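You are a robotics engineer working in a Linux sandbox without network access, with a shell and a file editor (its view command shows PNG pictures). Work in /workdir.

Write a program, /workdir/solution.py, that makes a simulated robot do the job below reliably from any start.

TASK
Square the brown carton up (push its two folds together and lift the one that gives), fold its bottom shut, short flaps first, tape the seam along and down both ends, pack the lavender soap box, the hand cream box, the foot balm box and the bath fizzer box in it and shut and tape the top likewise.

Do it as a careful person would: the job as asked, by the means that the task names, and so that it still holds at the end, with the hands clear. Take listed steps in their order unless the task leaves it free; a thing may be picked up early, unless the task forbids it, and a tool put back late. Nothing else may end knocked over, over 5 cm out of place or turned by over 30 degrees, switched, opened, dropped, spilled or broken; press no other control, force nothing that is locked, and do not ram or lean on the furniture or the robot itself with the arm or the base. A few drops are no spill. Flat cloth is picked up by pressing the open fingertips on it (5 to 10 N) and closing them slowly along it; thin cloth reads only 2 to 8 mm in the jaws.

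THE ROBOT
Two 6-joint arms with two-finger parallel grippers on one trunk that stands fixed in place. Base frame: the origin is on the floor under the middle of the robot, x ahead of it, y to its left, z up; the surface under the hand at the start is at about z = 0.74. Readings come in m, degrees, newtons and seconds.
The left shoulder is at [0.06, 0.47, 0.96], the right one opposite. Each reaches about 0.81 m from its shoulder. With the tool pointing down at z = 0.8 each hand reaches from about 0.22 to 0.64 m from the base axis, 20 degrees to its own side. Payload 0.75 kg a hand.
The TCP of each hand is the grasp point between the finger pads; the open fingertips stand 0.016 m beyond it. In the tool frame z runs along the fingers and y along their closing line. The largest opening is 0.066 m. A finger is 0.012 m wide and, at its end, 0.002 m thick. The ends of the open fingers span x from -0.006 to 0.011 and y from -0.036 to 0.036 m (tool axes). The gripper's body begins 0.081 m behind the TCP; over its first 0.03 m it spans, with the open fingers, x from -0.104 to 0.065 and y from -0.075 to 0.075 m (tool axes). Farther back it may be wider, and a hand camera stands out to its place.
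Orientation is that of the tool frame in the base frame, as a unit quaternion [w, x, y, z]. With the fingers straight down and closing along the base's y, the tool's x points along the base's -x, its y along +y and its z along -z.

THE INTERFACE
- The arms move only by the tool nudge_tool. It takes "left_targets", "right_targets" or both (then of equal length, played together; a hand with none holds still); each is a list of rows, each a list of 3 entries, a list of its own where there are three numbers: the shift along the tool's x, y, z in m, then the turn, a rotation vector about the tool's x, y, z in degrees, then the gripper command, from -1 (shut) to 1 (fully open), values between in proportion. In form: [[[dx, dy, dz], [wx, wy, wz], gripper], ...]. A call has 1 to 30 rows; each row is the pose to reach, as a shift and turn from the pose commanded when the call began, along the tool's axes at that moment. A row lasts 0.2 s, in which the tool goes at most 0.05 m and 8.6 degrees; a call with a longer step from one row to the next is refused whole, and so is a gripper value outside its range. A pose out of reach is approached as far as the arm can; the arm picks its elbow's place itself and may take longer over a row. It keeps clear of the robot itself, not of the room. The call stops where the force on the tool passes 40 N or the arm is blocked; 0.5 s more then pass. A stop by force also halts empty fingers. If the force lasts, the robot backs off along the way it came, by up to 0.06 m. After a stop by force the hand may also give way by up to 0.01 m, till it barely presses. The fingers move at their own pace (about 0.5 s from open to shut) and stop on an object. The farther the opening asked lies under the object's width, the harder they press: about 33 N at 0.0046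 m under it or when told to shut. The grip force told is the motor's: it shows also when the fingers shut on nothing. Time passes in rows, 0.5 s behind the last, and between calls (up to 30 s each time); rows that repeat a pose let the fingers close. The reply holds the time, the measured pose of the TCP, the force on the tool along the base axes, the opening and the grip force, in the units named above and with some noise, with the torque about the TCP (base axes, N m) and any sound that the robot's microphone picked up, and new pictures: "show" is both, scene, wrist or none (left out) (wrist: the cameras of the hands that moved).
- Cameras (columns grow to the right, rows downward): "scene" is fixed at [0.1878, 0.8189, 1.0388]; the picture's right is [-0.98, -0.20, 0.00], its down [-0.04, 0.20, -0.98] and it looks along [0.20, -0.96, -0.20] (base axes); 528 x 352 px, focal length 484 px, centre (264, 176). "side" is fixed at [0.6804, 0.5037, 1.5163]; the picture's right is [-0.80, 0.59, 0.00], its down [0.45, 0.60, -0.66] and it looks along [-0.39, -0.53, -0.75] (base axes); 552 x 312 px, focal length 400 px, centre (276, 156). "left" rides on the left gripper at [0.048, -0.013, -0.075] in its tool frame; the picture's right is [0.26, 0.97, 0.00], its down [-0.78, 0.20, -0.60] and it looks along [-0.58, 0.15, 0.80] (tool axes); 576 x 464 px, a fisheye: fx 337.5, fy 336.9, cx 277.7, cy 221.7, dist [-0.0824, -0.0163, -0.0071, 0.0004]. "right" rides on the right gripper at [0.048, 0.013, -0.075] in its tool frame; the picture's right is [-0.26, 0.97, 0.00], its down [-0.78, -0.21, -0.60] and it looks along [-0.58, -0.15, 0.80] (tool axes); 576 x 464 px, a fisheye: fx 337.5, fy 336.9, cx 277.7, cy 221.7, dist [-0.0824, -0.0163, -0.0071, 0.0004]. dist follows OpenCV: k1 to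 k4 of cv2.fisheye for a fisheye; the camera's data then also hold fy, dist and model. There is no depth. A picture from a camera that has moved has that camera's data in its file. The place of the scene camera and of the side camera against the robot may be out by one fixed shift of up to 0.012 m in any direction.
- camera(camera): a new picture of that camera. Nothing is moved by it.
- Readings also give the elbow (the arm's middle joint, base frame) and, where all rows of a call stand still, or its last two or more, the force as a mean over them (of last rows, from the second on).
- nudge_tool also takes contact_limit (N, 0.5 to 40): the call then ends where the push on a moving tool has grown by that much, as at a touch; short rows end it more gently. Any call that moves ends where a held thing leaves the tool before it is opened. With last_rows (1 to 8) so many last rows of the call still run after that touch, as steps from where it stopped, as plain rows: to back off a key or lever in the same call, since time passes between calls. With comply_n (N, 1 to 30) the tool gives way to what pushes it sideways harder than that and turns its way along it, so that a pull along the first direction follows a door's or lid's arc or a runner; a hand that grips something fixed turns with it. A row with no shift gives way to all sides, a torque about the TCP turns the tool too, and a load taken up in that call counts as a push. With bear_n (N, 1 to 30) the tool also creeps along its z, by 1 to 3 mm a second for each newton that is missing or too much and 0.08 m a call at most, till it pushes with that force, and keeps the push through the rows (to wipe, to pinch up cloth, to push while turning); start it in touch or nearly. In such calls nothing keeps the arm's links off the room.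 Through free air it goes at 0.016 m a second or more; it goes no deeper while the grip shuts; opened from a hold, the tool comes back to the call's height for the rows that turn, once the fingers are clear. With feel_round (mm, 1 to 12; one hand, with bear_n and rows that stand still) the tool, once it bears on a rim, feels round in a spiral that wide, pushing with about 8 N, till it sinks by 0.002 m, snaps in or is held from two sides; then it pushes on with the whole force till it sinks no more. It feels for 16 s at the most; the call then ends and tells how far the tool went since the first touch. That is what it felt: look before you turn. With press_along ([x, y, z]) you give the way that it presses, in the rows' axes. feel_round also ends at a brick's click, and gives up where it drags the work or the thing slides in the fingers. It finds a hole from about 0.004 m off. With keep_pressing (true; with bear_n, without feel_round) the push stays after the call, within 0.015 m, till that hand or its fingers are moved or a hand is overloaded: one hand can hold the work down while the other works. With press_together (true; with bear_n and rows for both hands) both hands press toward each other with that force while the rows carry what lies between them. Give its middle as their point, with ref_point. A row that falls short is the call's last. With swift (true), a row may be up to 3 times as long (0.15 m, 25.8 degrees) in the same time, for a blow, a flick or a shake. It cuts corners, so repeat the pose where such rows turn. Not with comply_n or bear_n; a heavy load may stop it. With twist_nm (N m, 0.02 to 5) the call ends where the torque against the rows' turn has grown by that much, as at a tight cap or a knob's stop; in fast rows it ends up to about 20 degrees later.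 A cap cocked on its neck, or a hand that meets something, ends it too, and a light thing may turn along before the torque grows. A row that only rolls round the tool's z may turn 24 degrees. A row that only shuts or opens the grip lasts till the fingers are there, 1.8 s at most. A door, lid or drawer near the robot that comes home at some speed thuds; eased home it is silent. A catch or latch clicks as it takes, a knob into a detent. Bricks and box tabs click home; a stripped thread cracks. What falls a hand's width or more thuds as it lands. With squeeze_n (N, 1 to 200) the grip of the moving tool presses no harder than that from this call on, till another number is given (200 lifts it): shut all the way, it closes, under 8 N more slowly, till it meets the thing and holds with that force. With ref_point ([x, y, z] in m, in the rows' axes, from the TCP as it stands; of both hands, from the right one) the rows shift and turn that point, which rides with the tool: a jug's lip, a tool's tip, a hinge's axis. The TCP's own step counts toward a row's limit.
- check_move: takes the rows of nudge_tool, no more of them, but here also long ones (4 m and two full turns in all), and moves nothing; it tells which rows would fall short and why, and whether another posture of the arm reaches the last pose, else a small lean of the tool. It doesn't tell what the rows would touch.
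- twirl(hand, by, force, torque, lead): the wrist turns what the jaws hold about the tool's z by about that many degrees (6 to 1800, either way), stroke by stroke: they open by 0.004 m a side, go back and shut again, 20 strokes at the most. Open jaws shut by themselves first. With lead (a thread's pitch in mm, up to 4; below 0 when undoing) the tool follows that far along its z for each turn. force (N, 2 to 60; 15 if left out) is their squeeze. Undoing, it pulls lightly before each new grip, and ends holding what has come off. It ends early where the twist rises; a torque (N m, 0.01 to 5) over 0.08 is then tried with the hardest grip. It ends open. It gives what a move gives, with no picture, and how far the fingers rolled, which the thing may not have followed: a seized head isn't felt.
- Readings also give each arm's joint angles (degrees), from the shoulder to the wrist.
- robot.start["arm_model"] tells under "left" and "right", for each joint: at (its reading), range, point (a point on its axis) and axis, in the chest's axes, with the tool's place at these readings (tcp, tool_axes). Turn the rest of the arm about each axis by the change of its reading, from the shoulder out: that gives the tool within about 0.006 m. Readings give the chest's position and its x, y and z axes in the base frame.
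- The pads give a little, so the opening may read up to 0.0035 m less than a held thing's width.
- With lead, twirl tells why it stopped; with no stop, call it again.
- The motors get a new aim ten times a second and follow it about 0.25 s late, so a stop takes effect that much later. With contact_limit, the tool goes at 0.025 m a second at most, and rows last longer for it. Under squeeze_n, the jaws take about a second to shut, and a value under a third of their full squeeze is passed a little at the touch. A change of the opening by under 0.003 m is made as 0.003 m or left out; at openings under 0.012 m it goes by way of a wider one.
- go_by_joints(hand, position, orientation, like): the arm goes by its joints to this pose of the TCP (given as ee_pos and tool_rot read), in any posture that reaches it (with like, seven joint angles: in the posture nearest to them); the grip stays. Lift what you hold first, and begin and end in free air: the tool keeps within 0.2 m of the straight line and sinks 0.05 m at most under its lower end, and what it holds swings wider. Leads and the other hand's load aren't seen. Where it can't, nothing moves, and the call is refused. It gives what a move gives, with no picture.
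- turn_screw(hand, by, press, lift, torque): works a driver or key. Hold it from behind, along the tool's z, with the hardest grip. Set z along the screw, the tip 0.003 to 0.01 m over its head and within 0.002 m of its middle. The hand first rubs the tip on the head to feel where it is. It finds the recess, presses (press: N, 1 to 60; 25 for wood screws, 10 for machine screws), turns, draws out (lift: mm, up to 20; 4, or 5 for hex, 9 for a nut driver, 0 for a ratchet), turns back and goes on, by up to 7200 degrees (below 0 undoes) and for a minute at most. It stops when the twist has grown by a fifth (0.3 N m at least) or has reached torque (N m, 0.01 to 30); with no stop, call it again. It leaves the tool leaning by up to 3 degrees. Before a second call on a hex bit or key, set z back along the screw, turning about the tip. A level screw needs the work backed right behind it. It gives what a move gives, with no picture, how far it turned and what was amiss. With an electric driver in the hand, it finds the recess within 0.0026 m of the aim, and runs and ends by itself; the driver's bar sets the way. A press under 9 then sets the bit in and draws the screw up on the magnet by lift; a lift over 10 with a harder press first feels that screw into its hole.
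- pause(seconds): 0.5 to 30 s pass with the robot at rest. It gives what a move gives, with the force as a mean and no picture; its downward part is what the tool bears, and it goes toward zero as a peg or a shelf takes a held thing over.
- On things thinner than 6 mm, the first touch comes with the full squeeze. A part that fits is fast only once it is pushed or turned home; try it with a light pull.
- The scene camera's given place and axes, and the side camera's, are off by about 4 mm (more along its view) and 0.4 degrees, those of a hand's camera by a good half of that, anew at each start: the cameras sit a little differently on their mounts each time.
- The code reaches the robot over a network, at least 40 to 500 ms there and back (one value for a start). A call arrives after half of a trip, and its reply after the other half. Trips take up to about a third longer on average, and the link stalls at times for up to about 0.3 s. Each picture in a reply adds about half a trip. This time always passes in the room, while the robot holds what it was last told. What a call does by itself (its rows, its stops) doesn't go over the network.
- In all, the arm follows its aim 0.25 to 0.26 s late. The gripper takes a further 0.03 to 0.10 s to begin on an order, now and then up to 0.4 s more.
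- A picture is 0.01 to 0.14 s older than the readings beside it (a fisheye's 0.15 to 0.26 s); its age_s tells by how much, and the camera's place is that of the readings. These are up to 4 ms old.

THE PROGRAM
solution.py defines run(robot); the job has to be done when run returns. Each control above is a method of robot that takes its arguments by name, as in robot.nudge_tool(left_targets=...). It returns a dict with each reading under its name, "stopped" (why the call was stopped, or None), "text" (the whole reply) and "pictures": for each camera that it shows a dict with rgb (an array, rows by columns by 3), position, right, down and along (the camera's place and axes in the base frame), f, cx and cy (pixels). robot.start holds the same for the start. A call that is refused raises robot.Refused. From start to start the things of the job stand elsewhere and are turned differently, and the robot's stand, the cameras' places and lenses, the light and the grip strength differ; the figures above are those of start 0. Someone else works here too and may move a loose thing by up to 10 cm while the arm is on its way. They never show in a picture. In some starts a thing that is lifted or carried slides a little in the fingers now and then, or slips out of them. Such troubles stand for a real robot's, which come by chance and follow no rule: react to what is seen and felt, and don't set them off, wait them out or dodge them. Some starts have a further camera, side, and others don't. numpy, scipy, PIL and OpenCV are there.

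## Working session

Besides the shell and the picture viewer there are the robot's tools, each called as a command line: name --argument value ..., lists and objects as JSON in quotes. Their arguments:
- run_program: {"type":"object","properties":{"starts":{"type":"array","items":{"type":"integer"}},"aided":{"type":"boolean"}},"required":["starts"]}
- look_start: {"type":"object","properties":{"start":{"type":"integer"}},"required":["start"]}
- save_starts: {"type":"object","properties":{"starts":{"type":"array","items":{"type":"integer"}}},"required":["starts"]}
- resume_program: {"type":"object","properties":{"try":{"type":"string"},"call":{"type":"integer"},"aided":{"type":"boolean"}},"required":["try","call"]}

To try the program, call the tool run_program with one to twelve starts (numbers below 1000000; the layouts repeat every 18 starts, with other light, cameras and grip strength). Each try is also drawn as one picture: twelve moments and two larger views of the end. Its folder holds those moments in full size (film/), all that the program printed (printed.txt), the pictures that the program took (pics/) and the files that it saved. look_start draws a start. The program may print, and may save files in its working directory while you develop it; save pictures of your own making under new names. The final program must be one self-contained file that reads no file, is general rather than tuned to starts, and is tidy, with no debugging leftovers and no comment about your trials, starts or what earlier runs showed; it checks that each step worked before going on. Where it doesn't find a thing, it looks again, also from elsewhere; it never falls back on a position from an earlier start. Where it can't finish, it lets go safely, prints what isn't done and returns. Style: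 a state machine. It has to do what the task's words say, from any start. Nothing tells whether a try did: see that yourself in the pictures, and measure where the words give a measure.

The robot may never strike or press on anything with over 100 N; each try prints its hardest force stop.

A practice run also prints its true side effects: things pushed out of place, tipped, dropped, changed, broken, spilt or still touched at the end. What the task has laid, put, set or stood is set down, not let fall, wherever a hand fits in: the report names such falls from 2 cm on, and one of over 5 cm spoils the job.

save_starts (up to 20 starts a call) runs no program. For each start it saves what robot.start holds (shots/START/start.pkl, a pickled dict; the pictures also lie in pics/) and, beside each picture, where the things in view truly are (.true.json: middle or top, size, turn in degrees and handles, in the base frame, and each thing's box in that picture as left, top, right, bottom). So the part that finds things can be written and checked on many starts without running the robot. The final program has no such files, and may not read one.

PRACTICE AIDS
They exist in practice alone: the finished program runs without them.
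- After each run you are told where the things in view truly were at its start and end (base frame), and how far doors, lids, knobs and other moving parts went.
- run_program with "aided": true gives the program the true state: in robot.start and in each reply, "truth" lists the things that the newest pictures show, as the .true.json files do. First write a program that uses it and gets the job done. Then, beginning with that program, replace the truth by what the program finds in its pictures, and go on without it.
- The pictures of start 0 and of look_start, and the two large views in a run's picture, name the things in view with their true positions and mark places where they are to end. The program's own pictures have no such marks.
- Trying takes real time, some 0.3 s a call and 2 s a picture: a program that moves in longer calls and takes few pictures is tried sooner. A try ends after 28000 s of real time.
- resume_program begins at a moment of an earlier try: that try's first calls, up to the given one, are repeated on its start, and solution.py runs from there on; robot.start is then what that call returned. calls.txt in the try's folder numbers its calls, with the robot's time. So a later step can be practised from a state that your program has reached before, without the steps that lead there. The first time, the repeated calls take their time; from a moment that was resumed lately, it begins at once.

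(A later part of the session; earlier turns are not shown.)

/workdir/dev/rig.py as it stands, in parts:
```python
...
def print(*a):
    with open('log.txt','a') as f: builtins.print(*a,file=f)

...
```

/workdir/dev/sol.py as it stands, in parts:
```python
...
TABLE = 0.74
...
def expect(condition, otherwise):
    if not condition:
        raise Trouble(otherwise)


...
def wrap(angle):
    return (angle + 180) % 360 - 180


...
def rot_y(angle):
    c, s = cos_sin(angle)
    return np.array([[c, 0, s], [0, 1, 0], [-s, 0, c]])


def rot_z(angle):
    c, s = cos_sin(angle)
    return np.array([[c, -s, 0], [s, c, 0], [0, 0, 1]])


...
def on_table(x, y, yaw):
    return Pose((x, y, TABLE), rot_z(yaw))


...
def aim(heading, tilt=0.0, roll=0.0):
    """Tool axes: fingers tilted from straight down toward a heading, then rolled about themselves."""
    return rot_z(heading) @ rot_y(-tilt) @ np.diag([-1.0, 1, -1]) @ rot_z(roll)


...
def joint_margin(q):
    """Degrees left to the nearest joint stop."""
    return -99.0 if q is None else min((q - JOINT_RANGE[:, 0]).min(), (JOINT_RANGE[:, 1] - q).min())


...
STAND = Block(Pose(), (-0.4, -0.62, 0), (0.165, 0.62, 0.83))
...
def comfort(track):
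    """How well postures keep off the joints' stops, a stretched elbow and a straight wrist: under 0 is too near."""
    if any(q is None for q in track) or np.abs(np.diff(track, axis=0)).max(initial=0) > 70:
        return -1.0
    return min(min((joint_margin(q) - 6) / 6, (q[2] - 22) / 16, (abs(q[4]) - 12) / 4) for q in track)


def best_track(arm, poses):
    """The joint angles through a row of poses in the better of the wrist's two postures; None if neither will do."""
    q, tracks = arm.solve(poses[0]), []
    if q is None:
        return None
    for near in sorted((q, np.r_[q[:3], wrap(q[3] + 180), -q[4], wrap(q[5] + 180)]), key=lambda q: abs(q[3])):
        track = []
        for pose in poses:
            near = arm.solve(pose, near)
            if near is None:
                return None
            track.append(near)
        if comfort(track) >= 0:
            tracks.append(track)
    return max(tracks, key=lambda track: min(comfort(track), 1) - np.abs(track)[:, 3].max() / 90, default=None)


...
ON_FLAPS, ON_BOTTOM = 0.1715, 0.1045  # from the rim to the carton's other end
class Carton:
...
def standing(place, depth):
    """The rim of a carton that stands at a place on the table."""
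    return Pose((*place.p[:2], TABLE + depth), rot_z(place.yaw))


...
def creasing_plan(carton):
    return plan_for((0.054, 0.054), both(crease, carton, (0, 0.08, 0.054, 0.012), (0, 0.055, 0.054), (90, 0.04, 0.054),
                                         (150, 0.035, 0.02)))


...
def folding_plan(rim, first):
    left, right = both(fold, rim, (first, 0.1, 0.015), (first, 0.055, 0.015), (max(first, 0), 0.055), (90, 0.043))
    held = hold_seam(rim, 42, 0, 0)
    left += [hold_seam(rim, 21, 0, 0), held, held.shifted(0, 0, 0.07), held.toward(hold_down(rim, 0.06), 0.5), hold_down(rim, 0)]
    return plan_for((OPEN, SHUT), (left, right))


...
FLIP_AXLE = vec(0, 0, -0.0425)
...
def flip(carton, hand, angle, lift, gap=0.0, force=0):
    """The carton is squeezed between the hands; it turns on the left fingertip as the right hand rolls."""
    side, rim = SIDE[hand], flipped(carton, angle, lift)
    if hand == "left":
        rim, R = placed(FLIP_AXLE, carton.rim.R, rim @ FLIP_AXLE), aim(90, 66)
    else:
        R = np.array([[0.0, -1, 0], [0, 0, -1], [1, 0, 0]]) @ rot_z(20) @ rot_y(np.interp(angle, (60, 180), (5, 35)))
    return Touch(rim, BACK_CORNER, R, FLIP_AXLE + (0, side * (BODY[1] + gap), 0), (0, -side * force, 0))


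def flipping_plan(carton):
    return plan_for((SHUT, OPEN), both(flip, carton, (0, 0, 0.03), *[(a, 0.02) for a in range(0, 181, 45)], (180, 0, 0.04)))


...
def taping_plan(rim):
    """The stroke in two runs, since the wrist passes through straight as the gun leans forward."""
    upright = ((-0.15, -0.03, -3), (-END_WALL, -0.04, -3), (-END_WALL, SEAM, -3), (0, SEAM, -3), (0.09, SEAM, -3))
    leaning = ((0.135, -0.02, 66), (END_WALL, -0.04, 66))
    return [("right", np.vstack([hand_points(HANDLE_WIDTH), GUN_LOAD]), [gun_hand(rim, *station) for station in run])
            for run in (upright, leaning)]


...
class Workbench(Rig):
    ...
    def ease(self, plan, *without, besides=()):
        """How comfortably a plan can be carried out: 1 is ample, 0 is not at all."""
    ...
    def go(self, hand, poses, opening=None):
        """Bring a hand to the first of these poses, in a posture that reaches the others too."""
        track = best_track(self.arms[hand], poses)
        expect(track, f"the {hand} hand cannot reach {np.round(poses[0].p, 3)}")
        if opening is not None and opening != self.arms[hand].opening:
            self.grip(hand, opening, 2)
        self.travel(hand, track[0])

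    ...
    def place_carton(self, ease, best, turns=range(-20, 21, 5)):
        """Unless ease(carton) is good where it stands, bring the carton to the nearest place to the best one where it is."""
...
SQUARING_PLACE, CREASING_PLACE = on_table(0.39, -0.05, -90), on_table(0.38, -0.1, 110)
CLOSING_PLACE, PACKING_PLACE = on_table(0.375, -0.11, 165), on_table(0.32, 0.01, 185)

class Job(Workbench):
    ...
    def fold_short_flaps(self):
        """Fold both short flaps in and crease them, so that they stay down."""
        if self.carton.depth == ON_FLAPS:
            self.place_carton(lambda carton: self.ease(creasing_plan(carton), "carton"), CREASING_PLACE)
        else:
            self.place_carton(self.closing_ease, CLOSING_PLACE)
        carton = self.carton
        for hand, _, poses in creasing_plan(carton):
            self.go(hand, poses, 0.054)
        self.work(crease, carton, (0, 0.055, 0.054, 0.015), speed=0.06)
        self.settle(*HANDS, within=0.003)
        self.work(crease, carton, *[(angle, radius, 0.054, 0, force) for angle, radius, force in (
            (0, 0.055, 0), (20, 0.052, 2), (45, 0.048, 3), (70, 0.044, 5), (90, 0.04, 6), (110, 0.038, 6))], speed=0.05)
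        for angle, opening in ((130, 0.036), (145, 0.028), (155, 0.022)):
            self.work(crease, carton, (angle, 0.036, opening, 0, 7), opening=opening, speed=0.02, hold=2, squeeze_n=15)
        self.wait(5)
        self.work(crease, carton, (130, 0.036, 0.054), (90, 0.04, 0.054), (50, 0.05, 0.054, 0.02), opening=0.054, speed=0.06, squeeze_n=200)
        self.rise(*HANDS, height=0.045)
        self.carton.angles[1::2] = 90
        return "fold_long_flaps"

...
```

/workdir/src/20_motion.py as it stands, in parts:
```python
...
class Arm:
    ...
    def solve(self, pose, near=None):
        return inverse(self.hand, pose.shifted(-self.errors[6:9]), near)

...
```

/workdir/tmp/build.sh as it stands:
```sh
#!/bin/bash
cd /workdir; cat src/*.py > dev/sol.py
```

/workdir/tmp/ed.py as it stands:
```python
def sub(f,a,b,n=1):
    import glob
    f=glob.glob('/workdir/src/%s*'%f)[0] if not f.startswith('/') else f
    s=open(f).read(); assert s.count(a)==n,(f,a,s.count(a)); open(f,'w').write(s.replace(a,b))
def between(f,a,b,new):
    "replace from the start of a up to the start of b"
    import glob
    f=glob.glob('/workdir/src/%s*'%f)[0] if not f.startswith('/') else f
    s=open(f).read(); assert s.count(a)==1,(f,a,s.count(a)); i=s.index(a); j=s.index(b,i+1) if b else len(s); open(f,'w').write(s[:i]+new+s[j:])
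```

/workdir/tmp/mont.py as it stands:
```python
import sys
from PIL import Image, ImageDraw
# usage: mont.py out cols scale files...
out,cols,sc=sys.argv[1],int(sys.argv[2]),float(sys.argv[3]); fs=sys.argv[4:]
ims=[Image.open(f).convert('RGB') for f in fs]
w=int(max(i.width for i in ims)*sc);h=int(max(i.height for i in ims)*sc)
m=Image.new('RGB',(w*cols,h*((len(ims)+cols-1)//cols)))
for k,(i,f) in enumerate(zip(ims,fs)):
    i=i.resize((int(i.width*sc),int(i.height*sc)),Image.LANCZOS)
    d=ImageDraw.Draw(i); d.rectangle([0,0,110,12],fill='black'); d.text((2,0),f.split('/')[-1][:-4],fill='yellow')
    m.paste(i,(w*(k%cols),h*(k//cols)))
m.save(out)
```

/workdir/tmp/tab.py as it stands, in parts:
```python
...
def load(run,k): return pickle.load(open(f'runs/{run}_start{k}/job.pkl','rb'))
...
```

View /workdir/tmp/a.png

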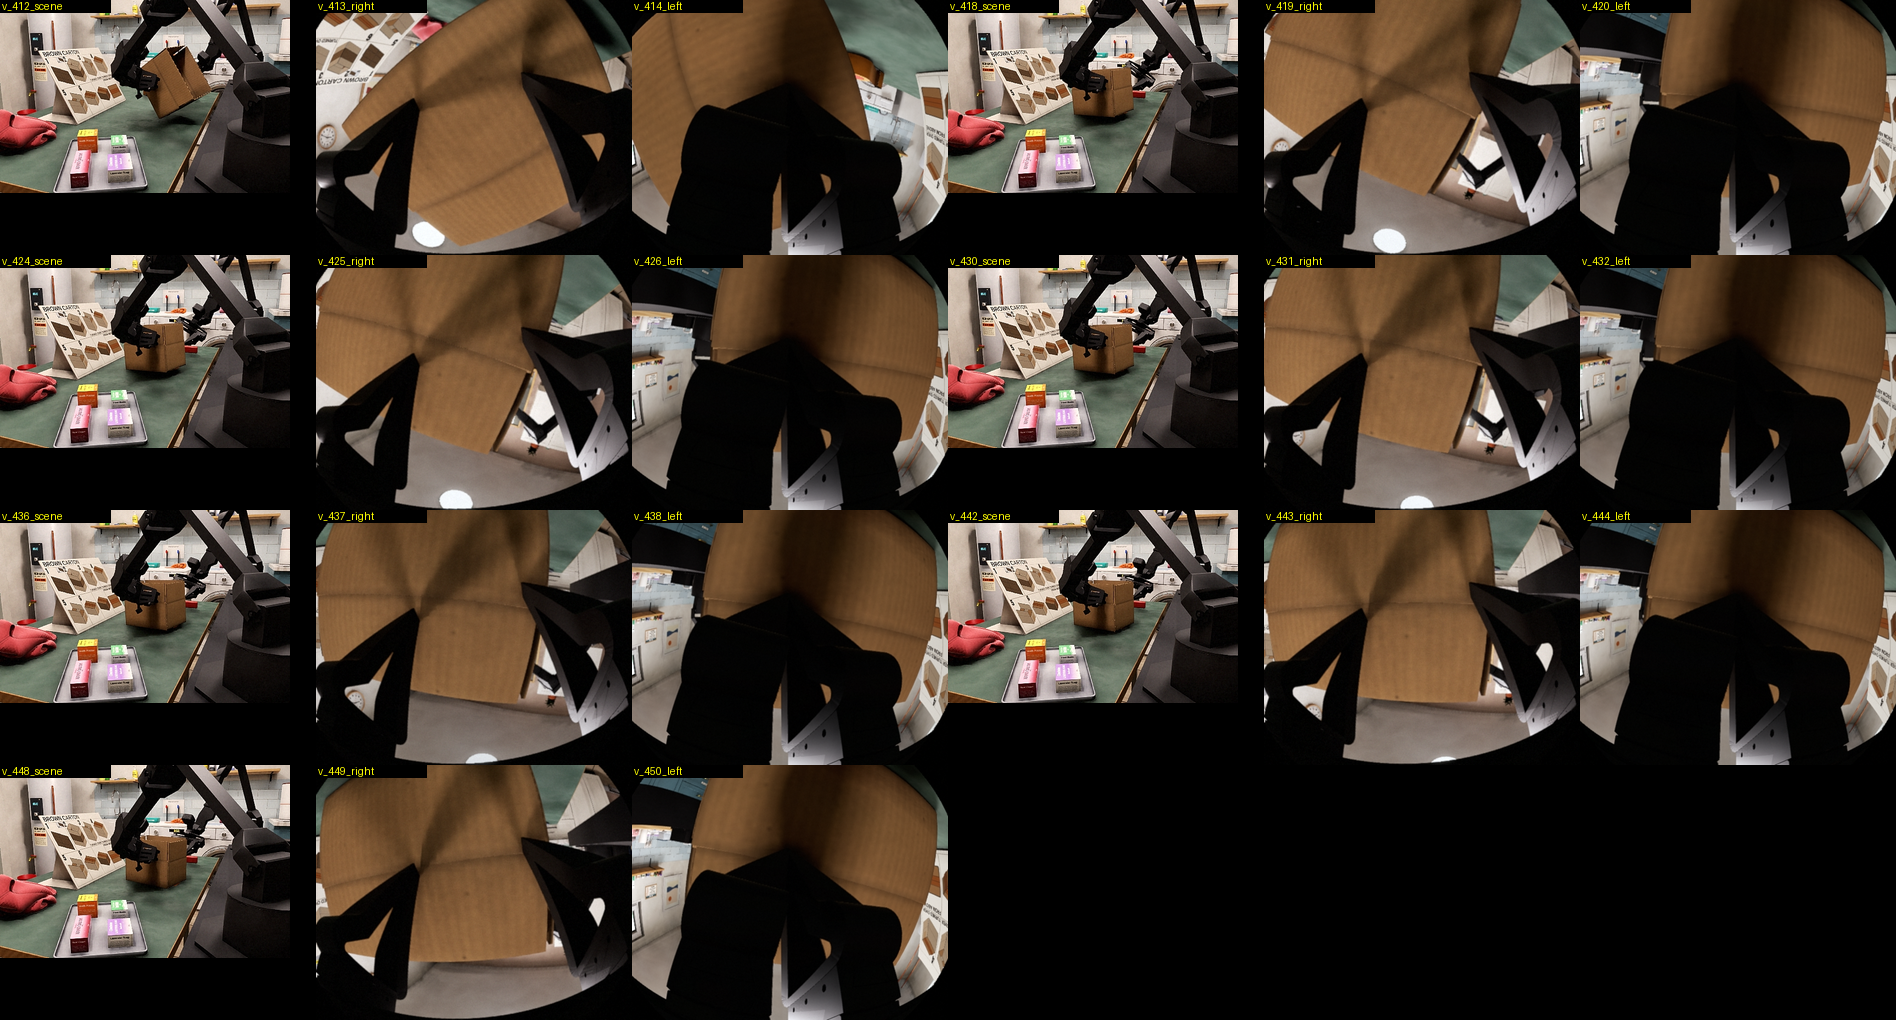

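```bash
cd /workdir
cd tmp; cat > e.py <<'E'
from ed import *
sub('61','aim(90, 66)','aim(90, 60)')
sub('61','''        R = np.array([[0.0, -1, 0], [0, 0, -1], [1, 0, 0]]) @ rot_z(20) @ rot_y(np.interp(angle, (60, 180), (5, 35)))''',
'''        tilt = np.interp((rim @ FLIP_AXLE)[2] - TABLE, (0.046, 0.054, 0.066, 0.1), (26, 18, 14, 7))
        R = np.array([[0.0, -1, 0], [0, 0, -1], [1, 0, 0]]) @ rot_z(20) @ rot_y(tilt)''')
sub('61','''it turns on the left fingertip as the right hand rolls."""''','''it turns on the left fingertip as the right hand rolls.

    The right fingertips grip only while they stand nearly square to the wall, so that hand tilts no sooner than the table demands."""''')
E
python3 e.py; bash build.sh; cd ..; sed -n '/^class Block/,/^def comfort/p' src/25_space.py; cat src/45_table.py
```

```text
class Block:
    """An obstacle: a block between two corners in a frame."""

    def __init__(self, frame, low, high):
        self.to_local, self.low, self.high = frame.inv(), np.array(low, float), np.array(high, float)

    def distance(self, points):
        local = self.to_local @ points
        beyond = np.maximum(self.low - local, local - self.high)
        return (np.linalg.norm(np.maximum(beyond, 0), axis=-1) + np.minimum(beyond.max(-1), 0)).min()


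TABLE_TOP = Block(Pose(), (-1, -2, 0), (2, 2, TABLE))
STAND = Block(Pose(), (-0.4, -0.62, 0), (0.165, 0.62, 0.83))
HAND_BODY = np.vstack([block_points(*corners) for corners in (
    ((-0.017, -0.075, -0.1), (0.026, 0.075, -0.072)), ((0.03, -0.022, -0.085), (0.065, 0.022, -0.065)),
    ((-0.104, -0.03, -0.125), (-0.05, 0.03, -0.083)), ((-0.035, -0.035, -0.2), (0.035, 0.035, -0.1)))])


def hand_points(opening):
    """Points on a hand with its fingers this far apart, in the tool frame."""
    finger = [(x, side * (opening / 2 + y), z)
              for t in np.linspace(0, 1, 4) for x in (-0.002 - 0.023 * t, 0.010 + 0.022 * t)
              for y in (0, 0.002 + 0.022 * t) for z in [0.016 - 0.066 * t] for side in (-1, 1)]
    return np.vstack([finger, HAND_BODY])


def limb_points(arm, q):
    """Points on the middle line of the upper arm and the forearm."""
    elbow, wrist, _ = links(arm.hand, q)
    t = np.linspace(0, 1, 8)[:, None]
    return np.vstack([SHOULDER[arm.hand] + t[3:] * (elbow - SHOULDER[arm.hand]), elbow + t * (wrist - elbow)])


class Space:
    """What one arm, with what it carries, has to keep clear of."""

    def __init__(self, arm, blocks, points, other=None):
        self.arm, self.blocks, self.points = arm, blocks, points
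        self.other = other and (cKDTree(other.target @ np.vstack([hand_points(other.opening), other.load])),
                                cKDTree(limb_points(other, other.q)))

    def room(self, q):
        """The least distance to anything at these joint angles."""
        if joint_margin(q) < 6:
            return -1.0
        hand, limbs = self.arm.place(q) @ self.points, limb_points(self.arm, q)
        gaps = [min(block.distance(hand), block.distance(limbs) - 0.035) for block in self.blocks]
        gaps.append(np.hypot(*(hand[hand[:, 2] < 1.05] - SHOULDER[self.arm.hand])[:, :2].T).min(initial=1) - 0.09)
        gaps.append(np.linalg.norm(hand[::4, None] - limbs[None, :4], axis=-1).min() - 0.05)
        if self.other:
            for tree, thick in zip(self.other, (0.015, 0.05)):
                gaps += [tree.query(hand)[0].min() - thick, tree.query(limbs)[0].min() - thick - 0.035]
        return min(gaps)

    def passable(self, a, b, margins):
        """Whether the way by the joints from a to b keeps margins that may be less near its two ends."""
        count = 2 + int(np.abs(b - a).max() / 3)
        for t in sorted(np.linspace(0, 1, count), key=lambda t: abs(t - 0.5)):
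            steps = np.array([t, 1 - t]) * (count - 1)
            if self.room(a + t * (b - a)) < min(0.025, *(np.array(margins) + 0.002 * steps)):
                return False
        return True

    def route(self, goal):
        """Postures that lead to the goal, or None."""
        arm, start = self.arm, self.arm.q

        def leaving(q, back, height):
            """Draw back along the fingers, then go up."""
            drawn = arm.place(q) @ Pose((0, 0, -back))
            return [arm.solve(drawn, q), arm.solve(drawn.shifted(0, 0, height), q)]

        exits = ((0, 0), (0, 0.05), (0.03, 0), (0, 0.12), (0.03, 0.08), (0, 0.2))
        outs, ins = ([leaving(q, *exit) for exit in exits] for q in (start, goal))
        ways = [a + b[::-1] for a in outs for b in ins]
        ways += [outs[RANDOM.integers(5)] + [(start + goal) / 2 + RANDOM.normal(0, 22, 6) - (0, 20, 0, 0, 0, 0)]
                 + ins[RANDOM.integers(5)][::-1] for _ in range(200)]
        for way in ways:
            if any(q is None for q in way):
                continue
            stops = [start] + [q for q, before in zip(way + [goal], [start] + way) if np.abs(q - before).max() > 0.2]
            margins = [min(0.025, self.room(q) - 0.003) for q in stops]
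            if min(margins) >= min(margins[0], margins[-1], 0.012) and all(
                    self.passable(*stops[i:i + 2], margins[i:i + 2]) for i in range(len(stops) - 1)):
                return stops[1:] or [goal]
        return None


def comfort(track):


# --------------------------------------------------------------- the table

CLUTTER_HEIGHT = 0.28


class Table:
    """What the pictures show of the table: its outline, and the line behind which other things stand on it."""

    def __init__(self, views, footprints):
        xs, self.ys = np.arange(0.1, 0.9, 0.005), np.arange(-0.95, 0.8, 0.005)
        x, y = np.meshgrid(xs, self.ys)
        grid, votes, looks = np.stack([x, y, np.full_like(x, TABLE)], -1), 0, 0
        for view in views:
            steep = unit(view.pose.p - grid)[..., 2] > 0.45
            votes = votes + steep * (view.sample(view.evidence(is_surely_mat), grid) > 0.6)
            looks = looks + steep * view.sample(view.clear, grid).astype(int)
        free = cv2.morphologyEx((votes > looks // 8).astype(np.uint8), cv2.MORPH_OPEN, np.ones((3, 3)))
        _, labels, sizes, _ = cv2.connectedComponentsWithStats(free)
        free &= sizes[labels, cv2.CC_STAT_AREA] > 1200
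        if not free.any():
            raise Trouble("the table does not show in the pictures")
        self.outline = cv2.convexHull(grid[free > 0][:, :2].astype(np.float32))
        for corners in footprints:
            hull = cv2.convexHull(np.round((corners[:, :2] - grid[0, 0, :2]) / 0.005).astype(np.int32))
            cv2.fillConvexPoly(free, hull, 1)
            cv2.polylines(free, [hull], True, 1, 4)
        low, high = self.outline[:, 0].min(0), self.outline[:, 0].max(0)
        taken = (free == 0) & (x > low[0] + 0.15) & (y > low[1]) & (y < high[1]) & (looks > 1)
        taken = cv2.morphologyEx(taken.astype(np.uint8), cv2.MORPH_OPEN, np.ones((13, 13)))
        far = np.where(taken.any(1), xs[taken.argmax(1)], xs[-1])
        self.far = (far + 2 * np.abs(self.ys[:, None] - self.ys)).min(1)

    def depth(self, points):
        """How far the outermost of these points lies within the table's edges."""
        return min(cv2.pointPolygonTest(self.outline, (float(x), float(y)), True) for x, y, _ in points)

    def distance(self, points):
        """The least distance to the things at the back, which are taken to lean away like the leaflet."""
        x, y, z = (points - (0, 0, TABLE)).T
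        return np.maximum(0.89 * (np.interp(y, self.ys, self.far) + 0.5 * z - x), z - CLUTTER_HEIGHT).min()
```

```bash
cd /workdir; cat > tmp/m1.py <<'E'
import sys,glob; sys.path.insert(0,'/workdir/dev')
from lab import *
import copy
J=pickle.load(open('/tmp/dry1.pkl','rb'))[0] if 0 else pickle.load(open(max(glob.glob('/workdir/snaps/1241*'),key=os.path.getmtime),'rb'))[0]
for a in J.arms.values(): a.errors=a.errors*0; a.holds=None
J.obstacles=lambda *w:[STAND]
def why(item):
    hand,points,poses=item; arm=J.arms[hand]
    if any(arm.solve(p) is None for p in poses): return 'R'
    t=best_track(arm,poses)
    if t is None:
        q=arm.solve(poses[0]); res=[]
        for near in sorted((q, np.r_[q[:3], wrap(q[3] + 180), -q[4], wrap(q[5] + 180)]), key=lambda q: abs(q[3])):
            T=[]
            for p in poses: near=arm.solve(p,near); T.append(near)
            T=np.array(T)
            res.append('E' if T[:,2].min()<22 else 'W' if np.abs(T[:,4]).min()<12 else 'J' if min(map(joint_margin,T))<6 else 'D')
        return res[0]
    e=J.ease([item])
    return 'S' if e<=0 else '.' if e>=.6 else ','
def maps(plans,yaws,xs=np.arange(.30,.47,.02),ys=np.arange(.04,-.25,-.02)):
    for yaw in yaws:
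        print('yaw',yaw,'cols y %.2f..%.2f'%(ys[0],ys[-1]))
        for x in xs[::-1]:
            row=[]
            for name,f in plans.items():
                cells=[[why(i) for i in f(on_table(x,y,yaw))] for y in ys]
                row+=[''.join(c) for c in zip(*cells)]
            print('%.2f'%x,' '.join(row))
top=lambda p:Carton(standing(p,ON_BOTTOM),ON_BOTTOM,(-80,0,-80,0))
bot=lambda p:Carton(standing(p,ON_FLAPS),ON_FLAPS,(0,90,0,90))
if __name__=='__main__':
    print('TOP: creaseL creaseR foldL foldR tapeUp tapeLean')
    maps(dict(c=lambda p:creasing_plan(top(p)),f=lambda p:folding_plan(top(p).rim,-85),t=lambda p:taping_plan(top(p).rim)),(150,165,180))
    print('BOT: foldL foldR tapeUp tapeLean flipL flipR')
    maps(dict(f=lambda p:folding_plan(bot(p).rim,-5),t=lambda p:taping_plan(bot(p).rim),fl=lambda p:flipping_plan(Carton(bot(p).rim,ON_FLAPS,[90]*4))),(150,165,180))
E
time python3 tmp/m1.py
```

```text
TOP: creaseL creaseR foldL foldR tapeUp tapeLean
yaw 150 cols y 0.04..-0.24
0.46 .........ERRRRR RRRR,.......... ...,ERRRRRRRRRR ............... ,.............. ,..............
0.44 ..........RRRRR RR,............ ....,JRRRRRRRRR ............... ,,............. ,..............
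0.42 ..........,RRRR R.............. ......,RRRRRRRR ............... JJ,............ ,..............
0.40 ...........RRRR ............... .......,ERRRRRR ............... JJJ,........... J..............
0.38 ...........,RRR ............... ........,ERRRRR ............... JJJJ,.......... J..............
0.36 ............ERR ............... .........,ERRRR ............,,, JJJJJ,......... J,.............
0.34 ............,RR ............... ..........,RRRR DD...........,, JJJJJJJ,....... E,.............
0.32 .............RR ............... ..,,,,.....,RRR DDDD......,SSSS JJJJJJJJ,...... RJ,,,,,,,,,,,,,
0.30 .............,R ............... ,,WWWW,,....JRR DDDDDD,,,,SSSSS JJJJJJJJJJ,.... RJSSSSSSSSSSSSS
yaw 165 cols y 0.04..-0.24
0.46 .........,RRRRR RRRRRRRRRR,.... ........JRRRRRR ............... RRRRRRR,....... ...............
0.44 ..........RRRRR RRRRRRR,....... ,,,,.....,RRRRR ............... RRRR,.......... ...............
0.42 ..........,RRRR RRRRR,......... WWWW,.....,RRRR ............... RR,............ ...............
0.40 ...........RRRR RRRR........... WWWWW,.....JRRR ............... E.............. ...............
0.38 ...........,RRR RR,............ WWWWWW,.....JRR ............... ............... ...............
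0.36 ............RRR R,............. WWWWWWDD.....JR ............... ............... ...............
0.34 ............,RR ............... WWWWWWDDD....,R ............... ............... ...............
0.32 .............RR ............... WWWWWWDDDJ....J ............... ............... SSSSSSSSSSSSSSS
0.30 .............RR ............... WWWWWWJJJJ...., ............,,, ............... SSSSSSSSSSSSSSS
yaw 180 cols y 0.04..-0.24
0.46 .........RRRRRR RRRRRRRRRRRRRRR WWDDJJ.....RRRR ............... RRRRRRRRRRRRRRR ............,JJ
0.44 .........,RRRRR RRRRRRRRRRRRRE, WWDJJJ.....RRRR ............... RRRRRRRRRRRRRRR ............,JJ
0.42 ..........RRRRR RRRRRRRRRRE,... WWJJJJJ...JJRRR ............... RRRRRRRRRRE,... ............,JJ
0.40 ..........,RRRR RRRRRRRR,...... WWDJJJJJJJJJRRR ............... RRRRRRRE,...... ............,SJ
0.38 ...........RRRR RRRRRRE........ WWWWWJJJJJJJERR ............... RRRRR,......... .............SS
0.36 ...........JRRR RRRRR,......... WWWWWWJJJJJJJRR ............... RRRE........... .............,S
0.34 ...........,RRR RRRR........... WWWWWWWJJJJJJRR ............... RR,............ .............,S
0.32 ............RRR RRE............ WWWWWWWJJJJJJRR ............... E.............. SSSSSSSSSSSSSSS
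0.30 ,,,,,,,,,,,,RRR R,............. WWWWWWWWJJJJJER ............... ............... SSSSSSSSSSSSSSS
BOT: foldL foldR tapeUp tapeLean flipL flipR
yaw 150 cols y 0.04..-0.24
0.46 ...,RRRRRRRRRRR ............... RR,............ ............... JJJJRRRRRRRRRRR ........,,,,,,,
0.44 .....RRRRRRRRRR ............... JJ,,........... ............... ,JJJJJRRRRRRRRR ......,,,JJJJJ,
0.42 ......,RRRRRRRR ............... JJJ,,.......... ............... .,,JJJJJRRRRRRR .....,JJJJJJJJJ
0.40 .......,RRRRRRR ............... JJJJ,,......... ,.............. ....,JJJJRRRRRR ....,JJJJJJJJJJ
0.38 ........,RRRRRR ............... JJJJJ,,........ ,.............. .....,,JJJRRRRR ...,JJJJJJJJJJJ
0.36 .........,RRRRR ............... JJJJJJJ,....... J.............. .......,,JJRRRR SSSJJJJJJJJJJJJ
0.34 ..........,RRRR ............... JJJJJJJJ,...... R.............. ........,,JJRRR SSJJJJJJJJJJJJJ
0.32 ...........,RRR ............... JJJJJJJJJJ,.... R.............. ..........,JJRR SSJJJJJJJJJJJJJ
0.30 ............RRR ............... JJJJJJJJJJJ,... RJ............. ...........,JJR SSJJJJJJJJJJJJJ
yaw 165 cols y 0.04..-0.24
0.46 ........ERRRRRR ............... RRRRRRRRRRRRE,, ............... ......,,JJERRRR ..............,
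0.44 .........,RRRRR ............... RRRRRRRR,...... ............... ........,JJJRRR .............,,
0.42 ..........,RRRR ............... RRRRR,......... ............... .........,JJJRR ............,,,
0.40 ...........ERRR ............... RRR,........... ............... ..........,JJJR ........,,,,,,,
0.38 ............RRR ............... R,............. ............... ...........,JJE ......,,,,,,,,,
0.36 .............RR ............... ............... ............... ............,JJ ....,,,JJJ,,,,,
0.34 DD...........RR ............... ............... ............... .............,J ...,,JJJJJJJJJ,
0.32 DDDDD........,R ............... ............... ............... .............., ..,JJJJJJJJJJJJ
0.30 DDDDDD........R ............... ............... ............... ............... ,,JJJJJJJJJJJJJ
yaw 180 cols y 0.04..-0.24
0.46 .........,RRRRR ............... RRRRRRRRRRRRRRR ............,SJ ...........,JJE ..........,,,JJ
0.44 D.........RRRRR ............... RRRRRRRRRRRRRRR ............,SJ ............,JJ ..........,,,JJ
0.42 DD........,RRRR ............... RRRRRRRRRRRRRRR ............,SJ .............,J ..........,,,JJ
0.40 DDD........RRRR ............... RRRRRRRRRRRE,.. ............,SS .............., ..........,,,,J
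0.38 DDD........,RRR ............... RRRRRRRR,...... .............SS ............... .........,,,,,J
0.36 DDDD.......,RRR ............... RRRRRR,........ .............,S ............... .........,,,,,J
0.34 DDDD........RRR ............... RRRR,.......... .............,S ............... ........,,,,,,,
0.32 DDD.........RRR ............... RRE............ .............,S ............... ......,,,,,,,,,
0.30 DDDDDDDDD...,RR ............... R,............. .............,S ............... .....,,,,,,,,,,
real	0m12.374s
user	0m12.478s
sys	0m0.060s
```

```bash
cd /workdir; cd tmp; cat > e.py <<'E'
from ed import *
between('25','def comfort(track):','def best_track','''def comfort(track):
    """How well postures keep off the joints' stops, a stretched elbow and a straight or whirling wrist: under 0 is too near."""
    if any(q is None for q in track):
        return -1.0
    whirl = np.abs(np.diff(track, axis=0)).max(initial=0)
    return min((80 - whirl) / 20, *(min((joint_margin(q) - 6) / 6, (q[2] - 22) / 16, (abs(q[4]) - 9) / 8) for q in track))


''')
E
python3 e.py; bash build.sh; cd ..; cat > tmp/m2.py <<'E'
from m1 import *
rng=np.random.default_rng(1)
def prob(f,x,y,yaw,n=6):
    ok=0; rng=np.random.default_rng(1)
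    for i in range(n):
        for a in J.arms.values(): a.errors=np.r_[rng.normal(0,1,6)*(.5,.5,.5,3,3,3),rng.normal(0,1,3)*(.01,.01,.005),np.zeros(6)]
        e=J.ease(f(on_table(x,y,yaw))); ok+=min(e,1)
    return int(9.99*ok/n)
which=sys.argv[1]
f={'top':lambda p:creasing_plan(top(p))+folding_plan(top(p).rim,-85)+taping_plan(top(p).rim),
   'bot':lambda p:folding_plan(bot(p).rim,-5)+taping_plan(bot(p).rim)+flipping_plan(Carton(bot(p).rim,ON_FLAPS,[90]*4))}[which]
yaws=(145,150,155,160,165,170) if which=='top' else (155,160,165,170,175,180)
print(which,yaws,'y -0.02..-0.22')
for x in np.arange(.46,.31,-.02):
    print('%.2f'%x,'  '.join(''.join(str(prob(f,x,y,yaw)).replace('0','.') for y in np.arange(-.02,-.23,-.02)) for yaw in yaws))
E
cd tmp; (python3 m2.py top > /tmp/o1.txt &); python3 m2.py bot; sleep 8; cat /tmp/o1.txt
```

```text
bot (155, 160, 165, 170, 175, 180) y -0.02..-0.22
0.46 ...........  ...........  ...........  ...........  ...........  ...........
0.44 2..........  .122.......  ...111.....  ...........  ...........  ...........
0.42 742........  798641.....  1147874....  ...113551..  ......1....  ...........
0.40 631........  9743211....  58875543...  .13677654..  ...113552..  ...........
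0.38 2..........  631........  875322222..  3677654441.  .12576654..  ...113441..
0.36 ...........  2..........  531.....12.  5554333332.  1477655441.  ..1466542..
0.34 ...........  ...........  2..........  3321111223.  2455443441.  .47765443..
0.32 ...........  ...........  ...........  1........1.  1332222332.  4655444431.
top (145, 150, 155, 160, 165, 170) y -0.02..-0.22
0.46 ...........  ...........  ...........  ...........  ...........  ...........
0.44 ...........  74.........  2672.......  .1374......  ...135.....  .....13....
0.42 ...........  8971.......  99993......  269996.....  .1389981...  ...14894...
0.40 ...........  38982......  999994.....  5689997....  13579998...  ..146898...
0.38 ....1......  .37993.....  8899995....  34579997...  .13568995..  ...136893..
0.36 ...........  ..16993....  56689995...  .13589996..  ..1246898..  ....14797..
0.34 ...........  ....4792...  124578873..  ..13578984.  ....246893.  .....25882.
0.32 ...........  .....123...  ...........  ...........  ...........  ...........
```

```bash
cd /workdir/tmp; cat > m3.py <<'E'
from m1 import *
for P in ((.385,-.11,160),(.385,-.11,170),(.41,-.06,162)):
  print(P)
  for hand,pts,poses in flipping_plan(Carton(bot(on_table(*P)).rim,ON_FLAPS,[90]*4)):
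    arm=J.arms[hand]; q=arm.solve(poses[0]); 
    t=best_track(arm,poses)
    if t is None:
        near=min((q, np.r_[q[:3], wrap(q[3] + 180), -q[4], wrap(q[5] + 180)]), key=lambda q: abs(q[3])); t=[]
        for p in poses: near=arm.solve(p,near); t.append(near)
    print(hand,'comfort %.1f'%comfort(t),*[np.round(q).astype(int) for q in t[::2]],'table',np.round([1e3*((p@pts)[:,2].min()-TABLE) for p in poses]))
E
python3 m3.py
```

```text
(0.385, -0.11, 160)
left comfort 1.2 [-36  47  72 -69  63 110] [-39  44  67 -66  64 100] [-39  50  68 -69  61 108] [-35  57  71 -73  61 119] table [111. 131. 164. 106. 104.  48.  28.]
right comfort -0.1 [  17   41  143  -51 -100 -164] [  25   25  146  -39  -86 -109] [ 23  32 143 -44 -80 -22] [ 13  35 138 -69 -63  29] table [  7.  27. 102.  47.  60.  16.  15.]
(0.385, -0.11, 170)
left comfort 2.5 [-38  39  88 -78  51 115] [-41  36  81 -72  51 103] [-41  42  83 -79  49 113] [-37  49  88 -86  51 128] table [111. 131. 164. 106. 104.  48.  28.]
right comfort 0.7 [  10   41  134  -67  -95 -156] [  18   27  138  -56  -85 -102] [ 16  34 135 -62 -78 -15] [  9  37 128 -87 -64  39] table [  7.  27. 102.  47.  60.  16.  15.]
(0.41, -0.06, 162)
left comfort 1.7 [-30  44  77 -69  66 114] [-33  40  73 -66  66 105] [-33  46  75 -70  63 112] [-29  54  77 -72  63 124] table [111. 131. 164. 106. 104.  48.  28.]
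right comfort 0.9 [  24   41  134  -45  -93 -157] [  31   27  136  -36  -79 -105] [ 29  34 133 -42 -74 -16] [ 21  37 128 -68 -59  37] table [  7.  27. 102.  47.  60.  16.  15.]
```

```bash
cd /workdir/tmp; cat > e.py <<'E'
from ed import *
sub('61','(26, 18, 14, 7))','(26, 18, 14, 6))')
sub('61','@ rot_z(20) @ rot_y(tilt)','@ rot_z(30) @ rot_y(tilt)')
E
python3 e.py; bash build.sh; python3 m3.py | grep right;  python3 m2.py bot
```

```text
right comfort 0.2 [  17   40  144  -50  -98 -153] [ 25  23 146 -40 -83 -98] [ 22  33 142 -47 -81 -11] [ 12  37 135 -75 -66  41] table [ 13.  33. 102.  49.  59.  16.  14.]
right comfort 0.9 [  10   40  135  -66  -93 -146] [ 17  26 138 -58 -83 -91] [ 16  34 134 -64 -79  -4] [  9  39 124 -92 -67  50] table [ 13.  33. 102.  49.  59.  16.  14.]
right comfort 1.2 [  25   40  135  -44  -92 -146] [ 30  26 135 -37 -77 -94] [ 28  35 132 -44 -74  -6] [ 19  39 125 -74 -62  49] table [ 13.  33. 102.  49.  59.  16.  14.]
bot (155, 160, 165, 170, 175, 180) y -0.02..-0.22
0.46 ...........  ...........  ...........  ...........  ...........  ...........
0.44 2..........  .122.......  ...111.....  ...........  ...........  ...........
0.42 742........  799741.....  1147984....  ...124651..  ......11...  ...........
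0.40 8631.......  9975432....  58998774...  .13689985..  ...113673..  ......11...
0.38 42.........  8531.......  997654444..  3689887761.  .12589875..  ...113662..
0.36 1..........  42.........  7642212234.  5666655563.  1478887761.  ..1588763..
0.34 ...........  1..........  42......231  3443333455.  2467666663.  .47887765..
0.32 ...........  ...........  1........21  121...13451  1455445564.  4666666662.
```

```bash
cd /workdir/tmp; cat > e.py <<'E'
from ed import *
sub('25','def best_track(arm, poses):','def best_track(arm, poses, least=0.0):')
sub('25','if comfort(track) >= 0:','if comfort(track) >= least:')
sub('25','if joint_margin(q) < 6:','if joint_margin(q) < 3:')
sub('70','''        track = best_track(self.arms[hand], poses)
        expect(track''','''        track = best_track(self.arms[hand], poses, -0.5)
        expect(track''')
sub('80','''CLOSING_PLACE, PACKING_PLACE = on_table(0.375, -0.11, 165), on_table(0.32, 0.01, 185)''',
'''BOTTOM_PLACE, PACKING_PLACE, TOP_PLACE = on_table(0.395, -0.08, 167), on_table(0.32, 0.01, 185), on_table(0.385, -0.11, 158)''')
sub('80','''        else:
            self.place_carton(self.closing_ease, CLOSING_PLACE)''','''        else:
            self.place_carton(self.closing_ease, TOP_PLACE)''')
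sub('80','self.place_carton(self.closing_ease, CLOSING_PLACE)','self.place_carton(self.closing_ease, BOTTOM_PLACE)')
E
python3 e.py; bash build.sh; cd ..; python3 tmp/mont.py tmp/a.png 3 1 runs/074_start1/f_617* runs/074_start1/f_540* runs/074_start1/f_389*
```

```text
(no output)
```

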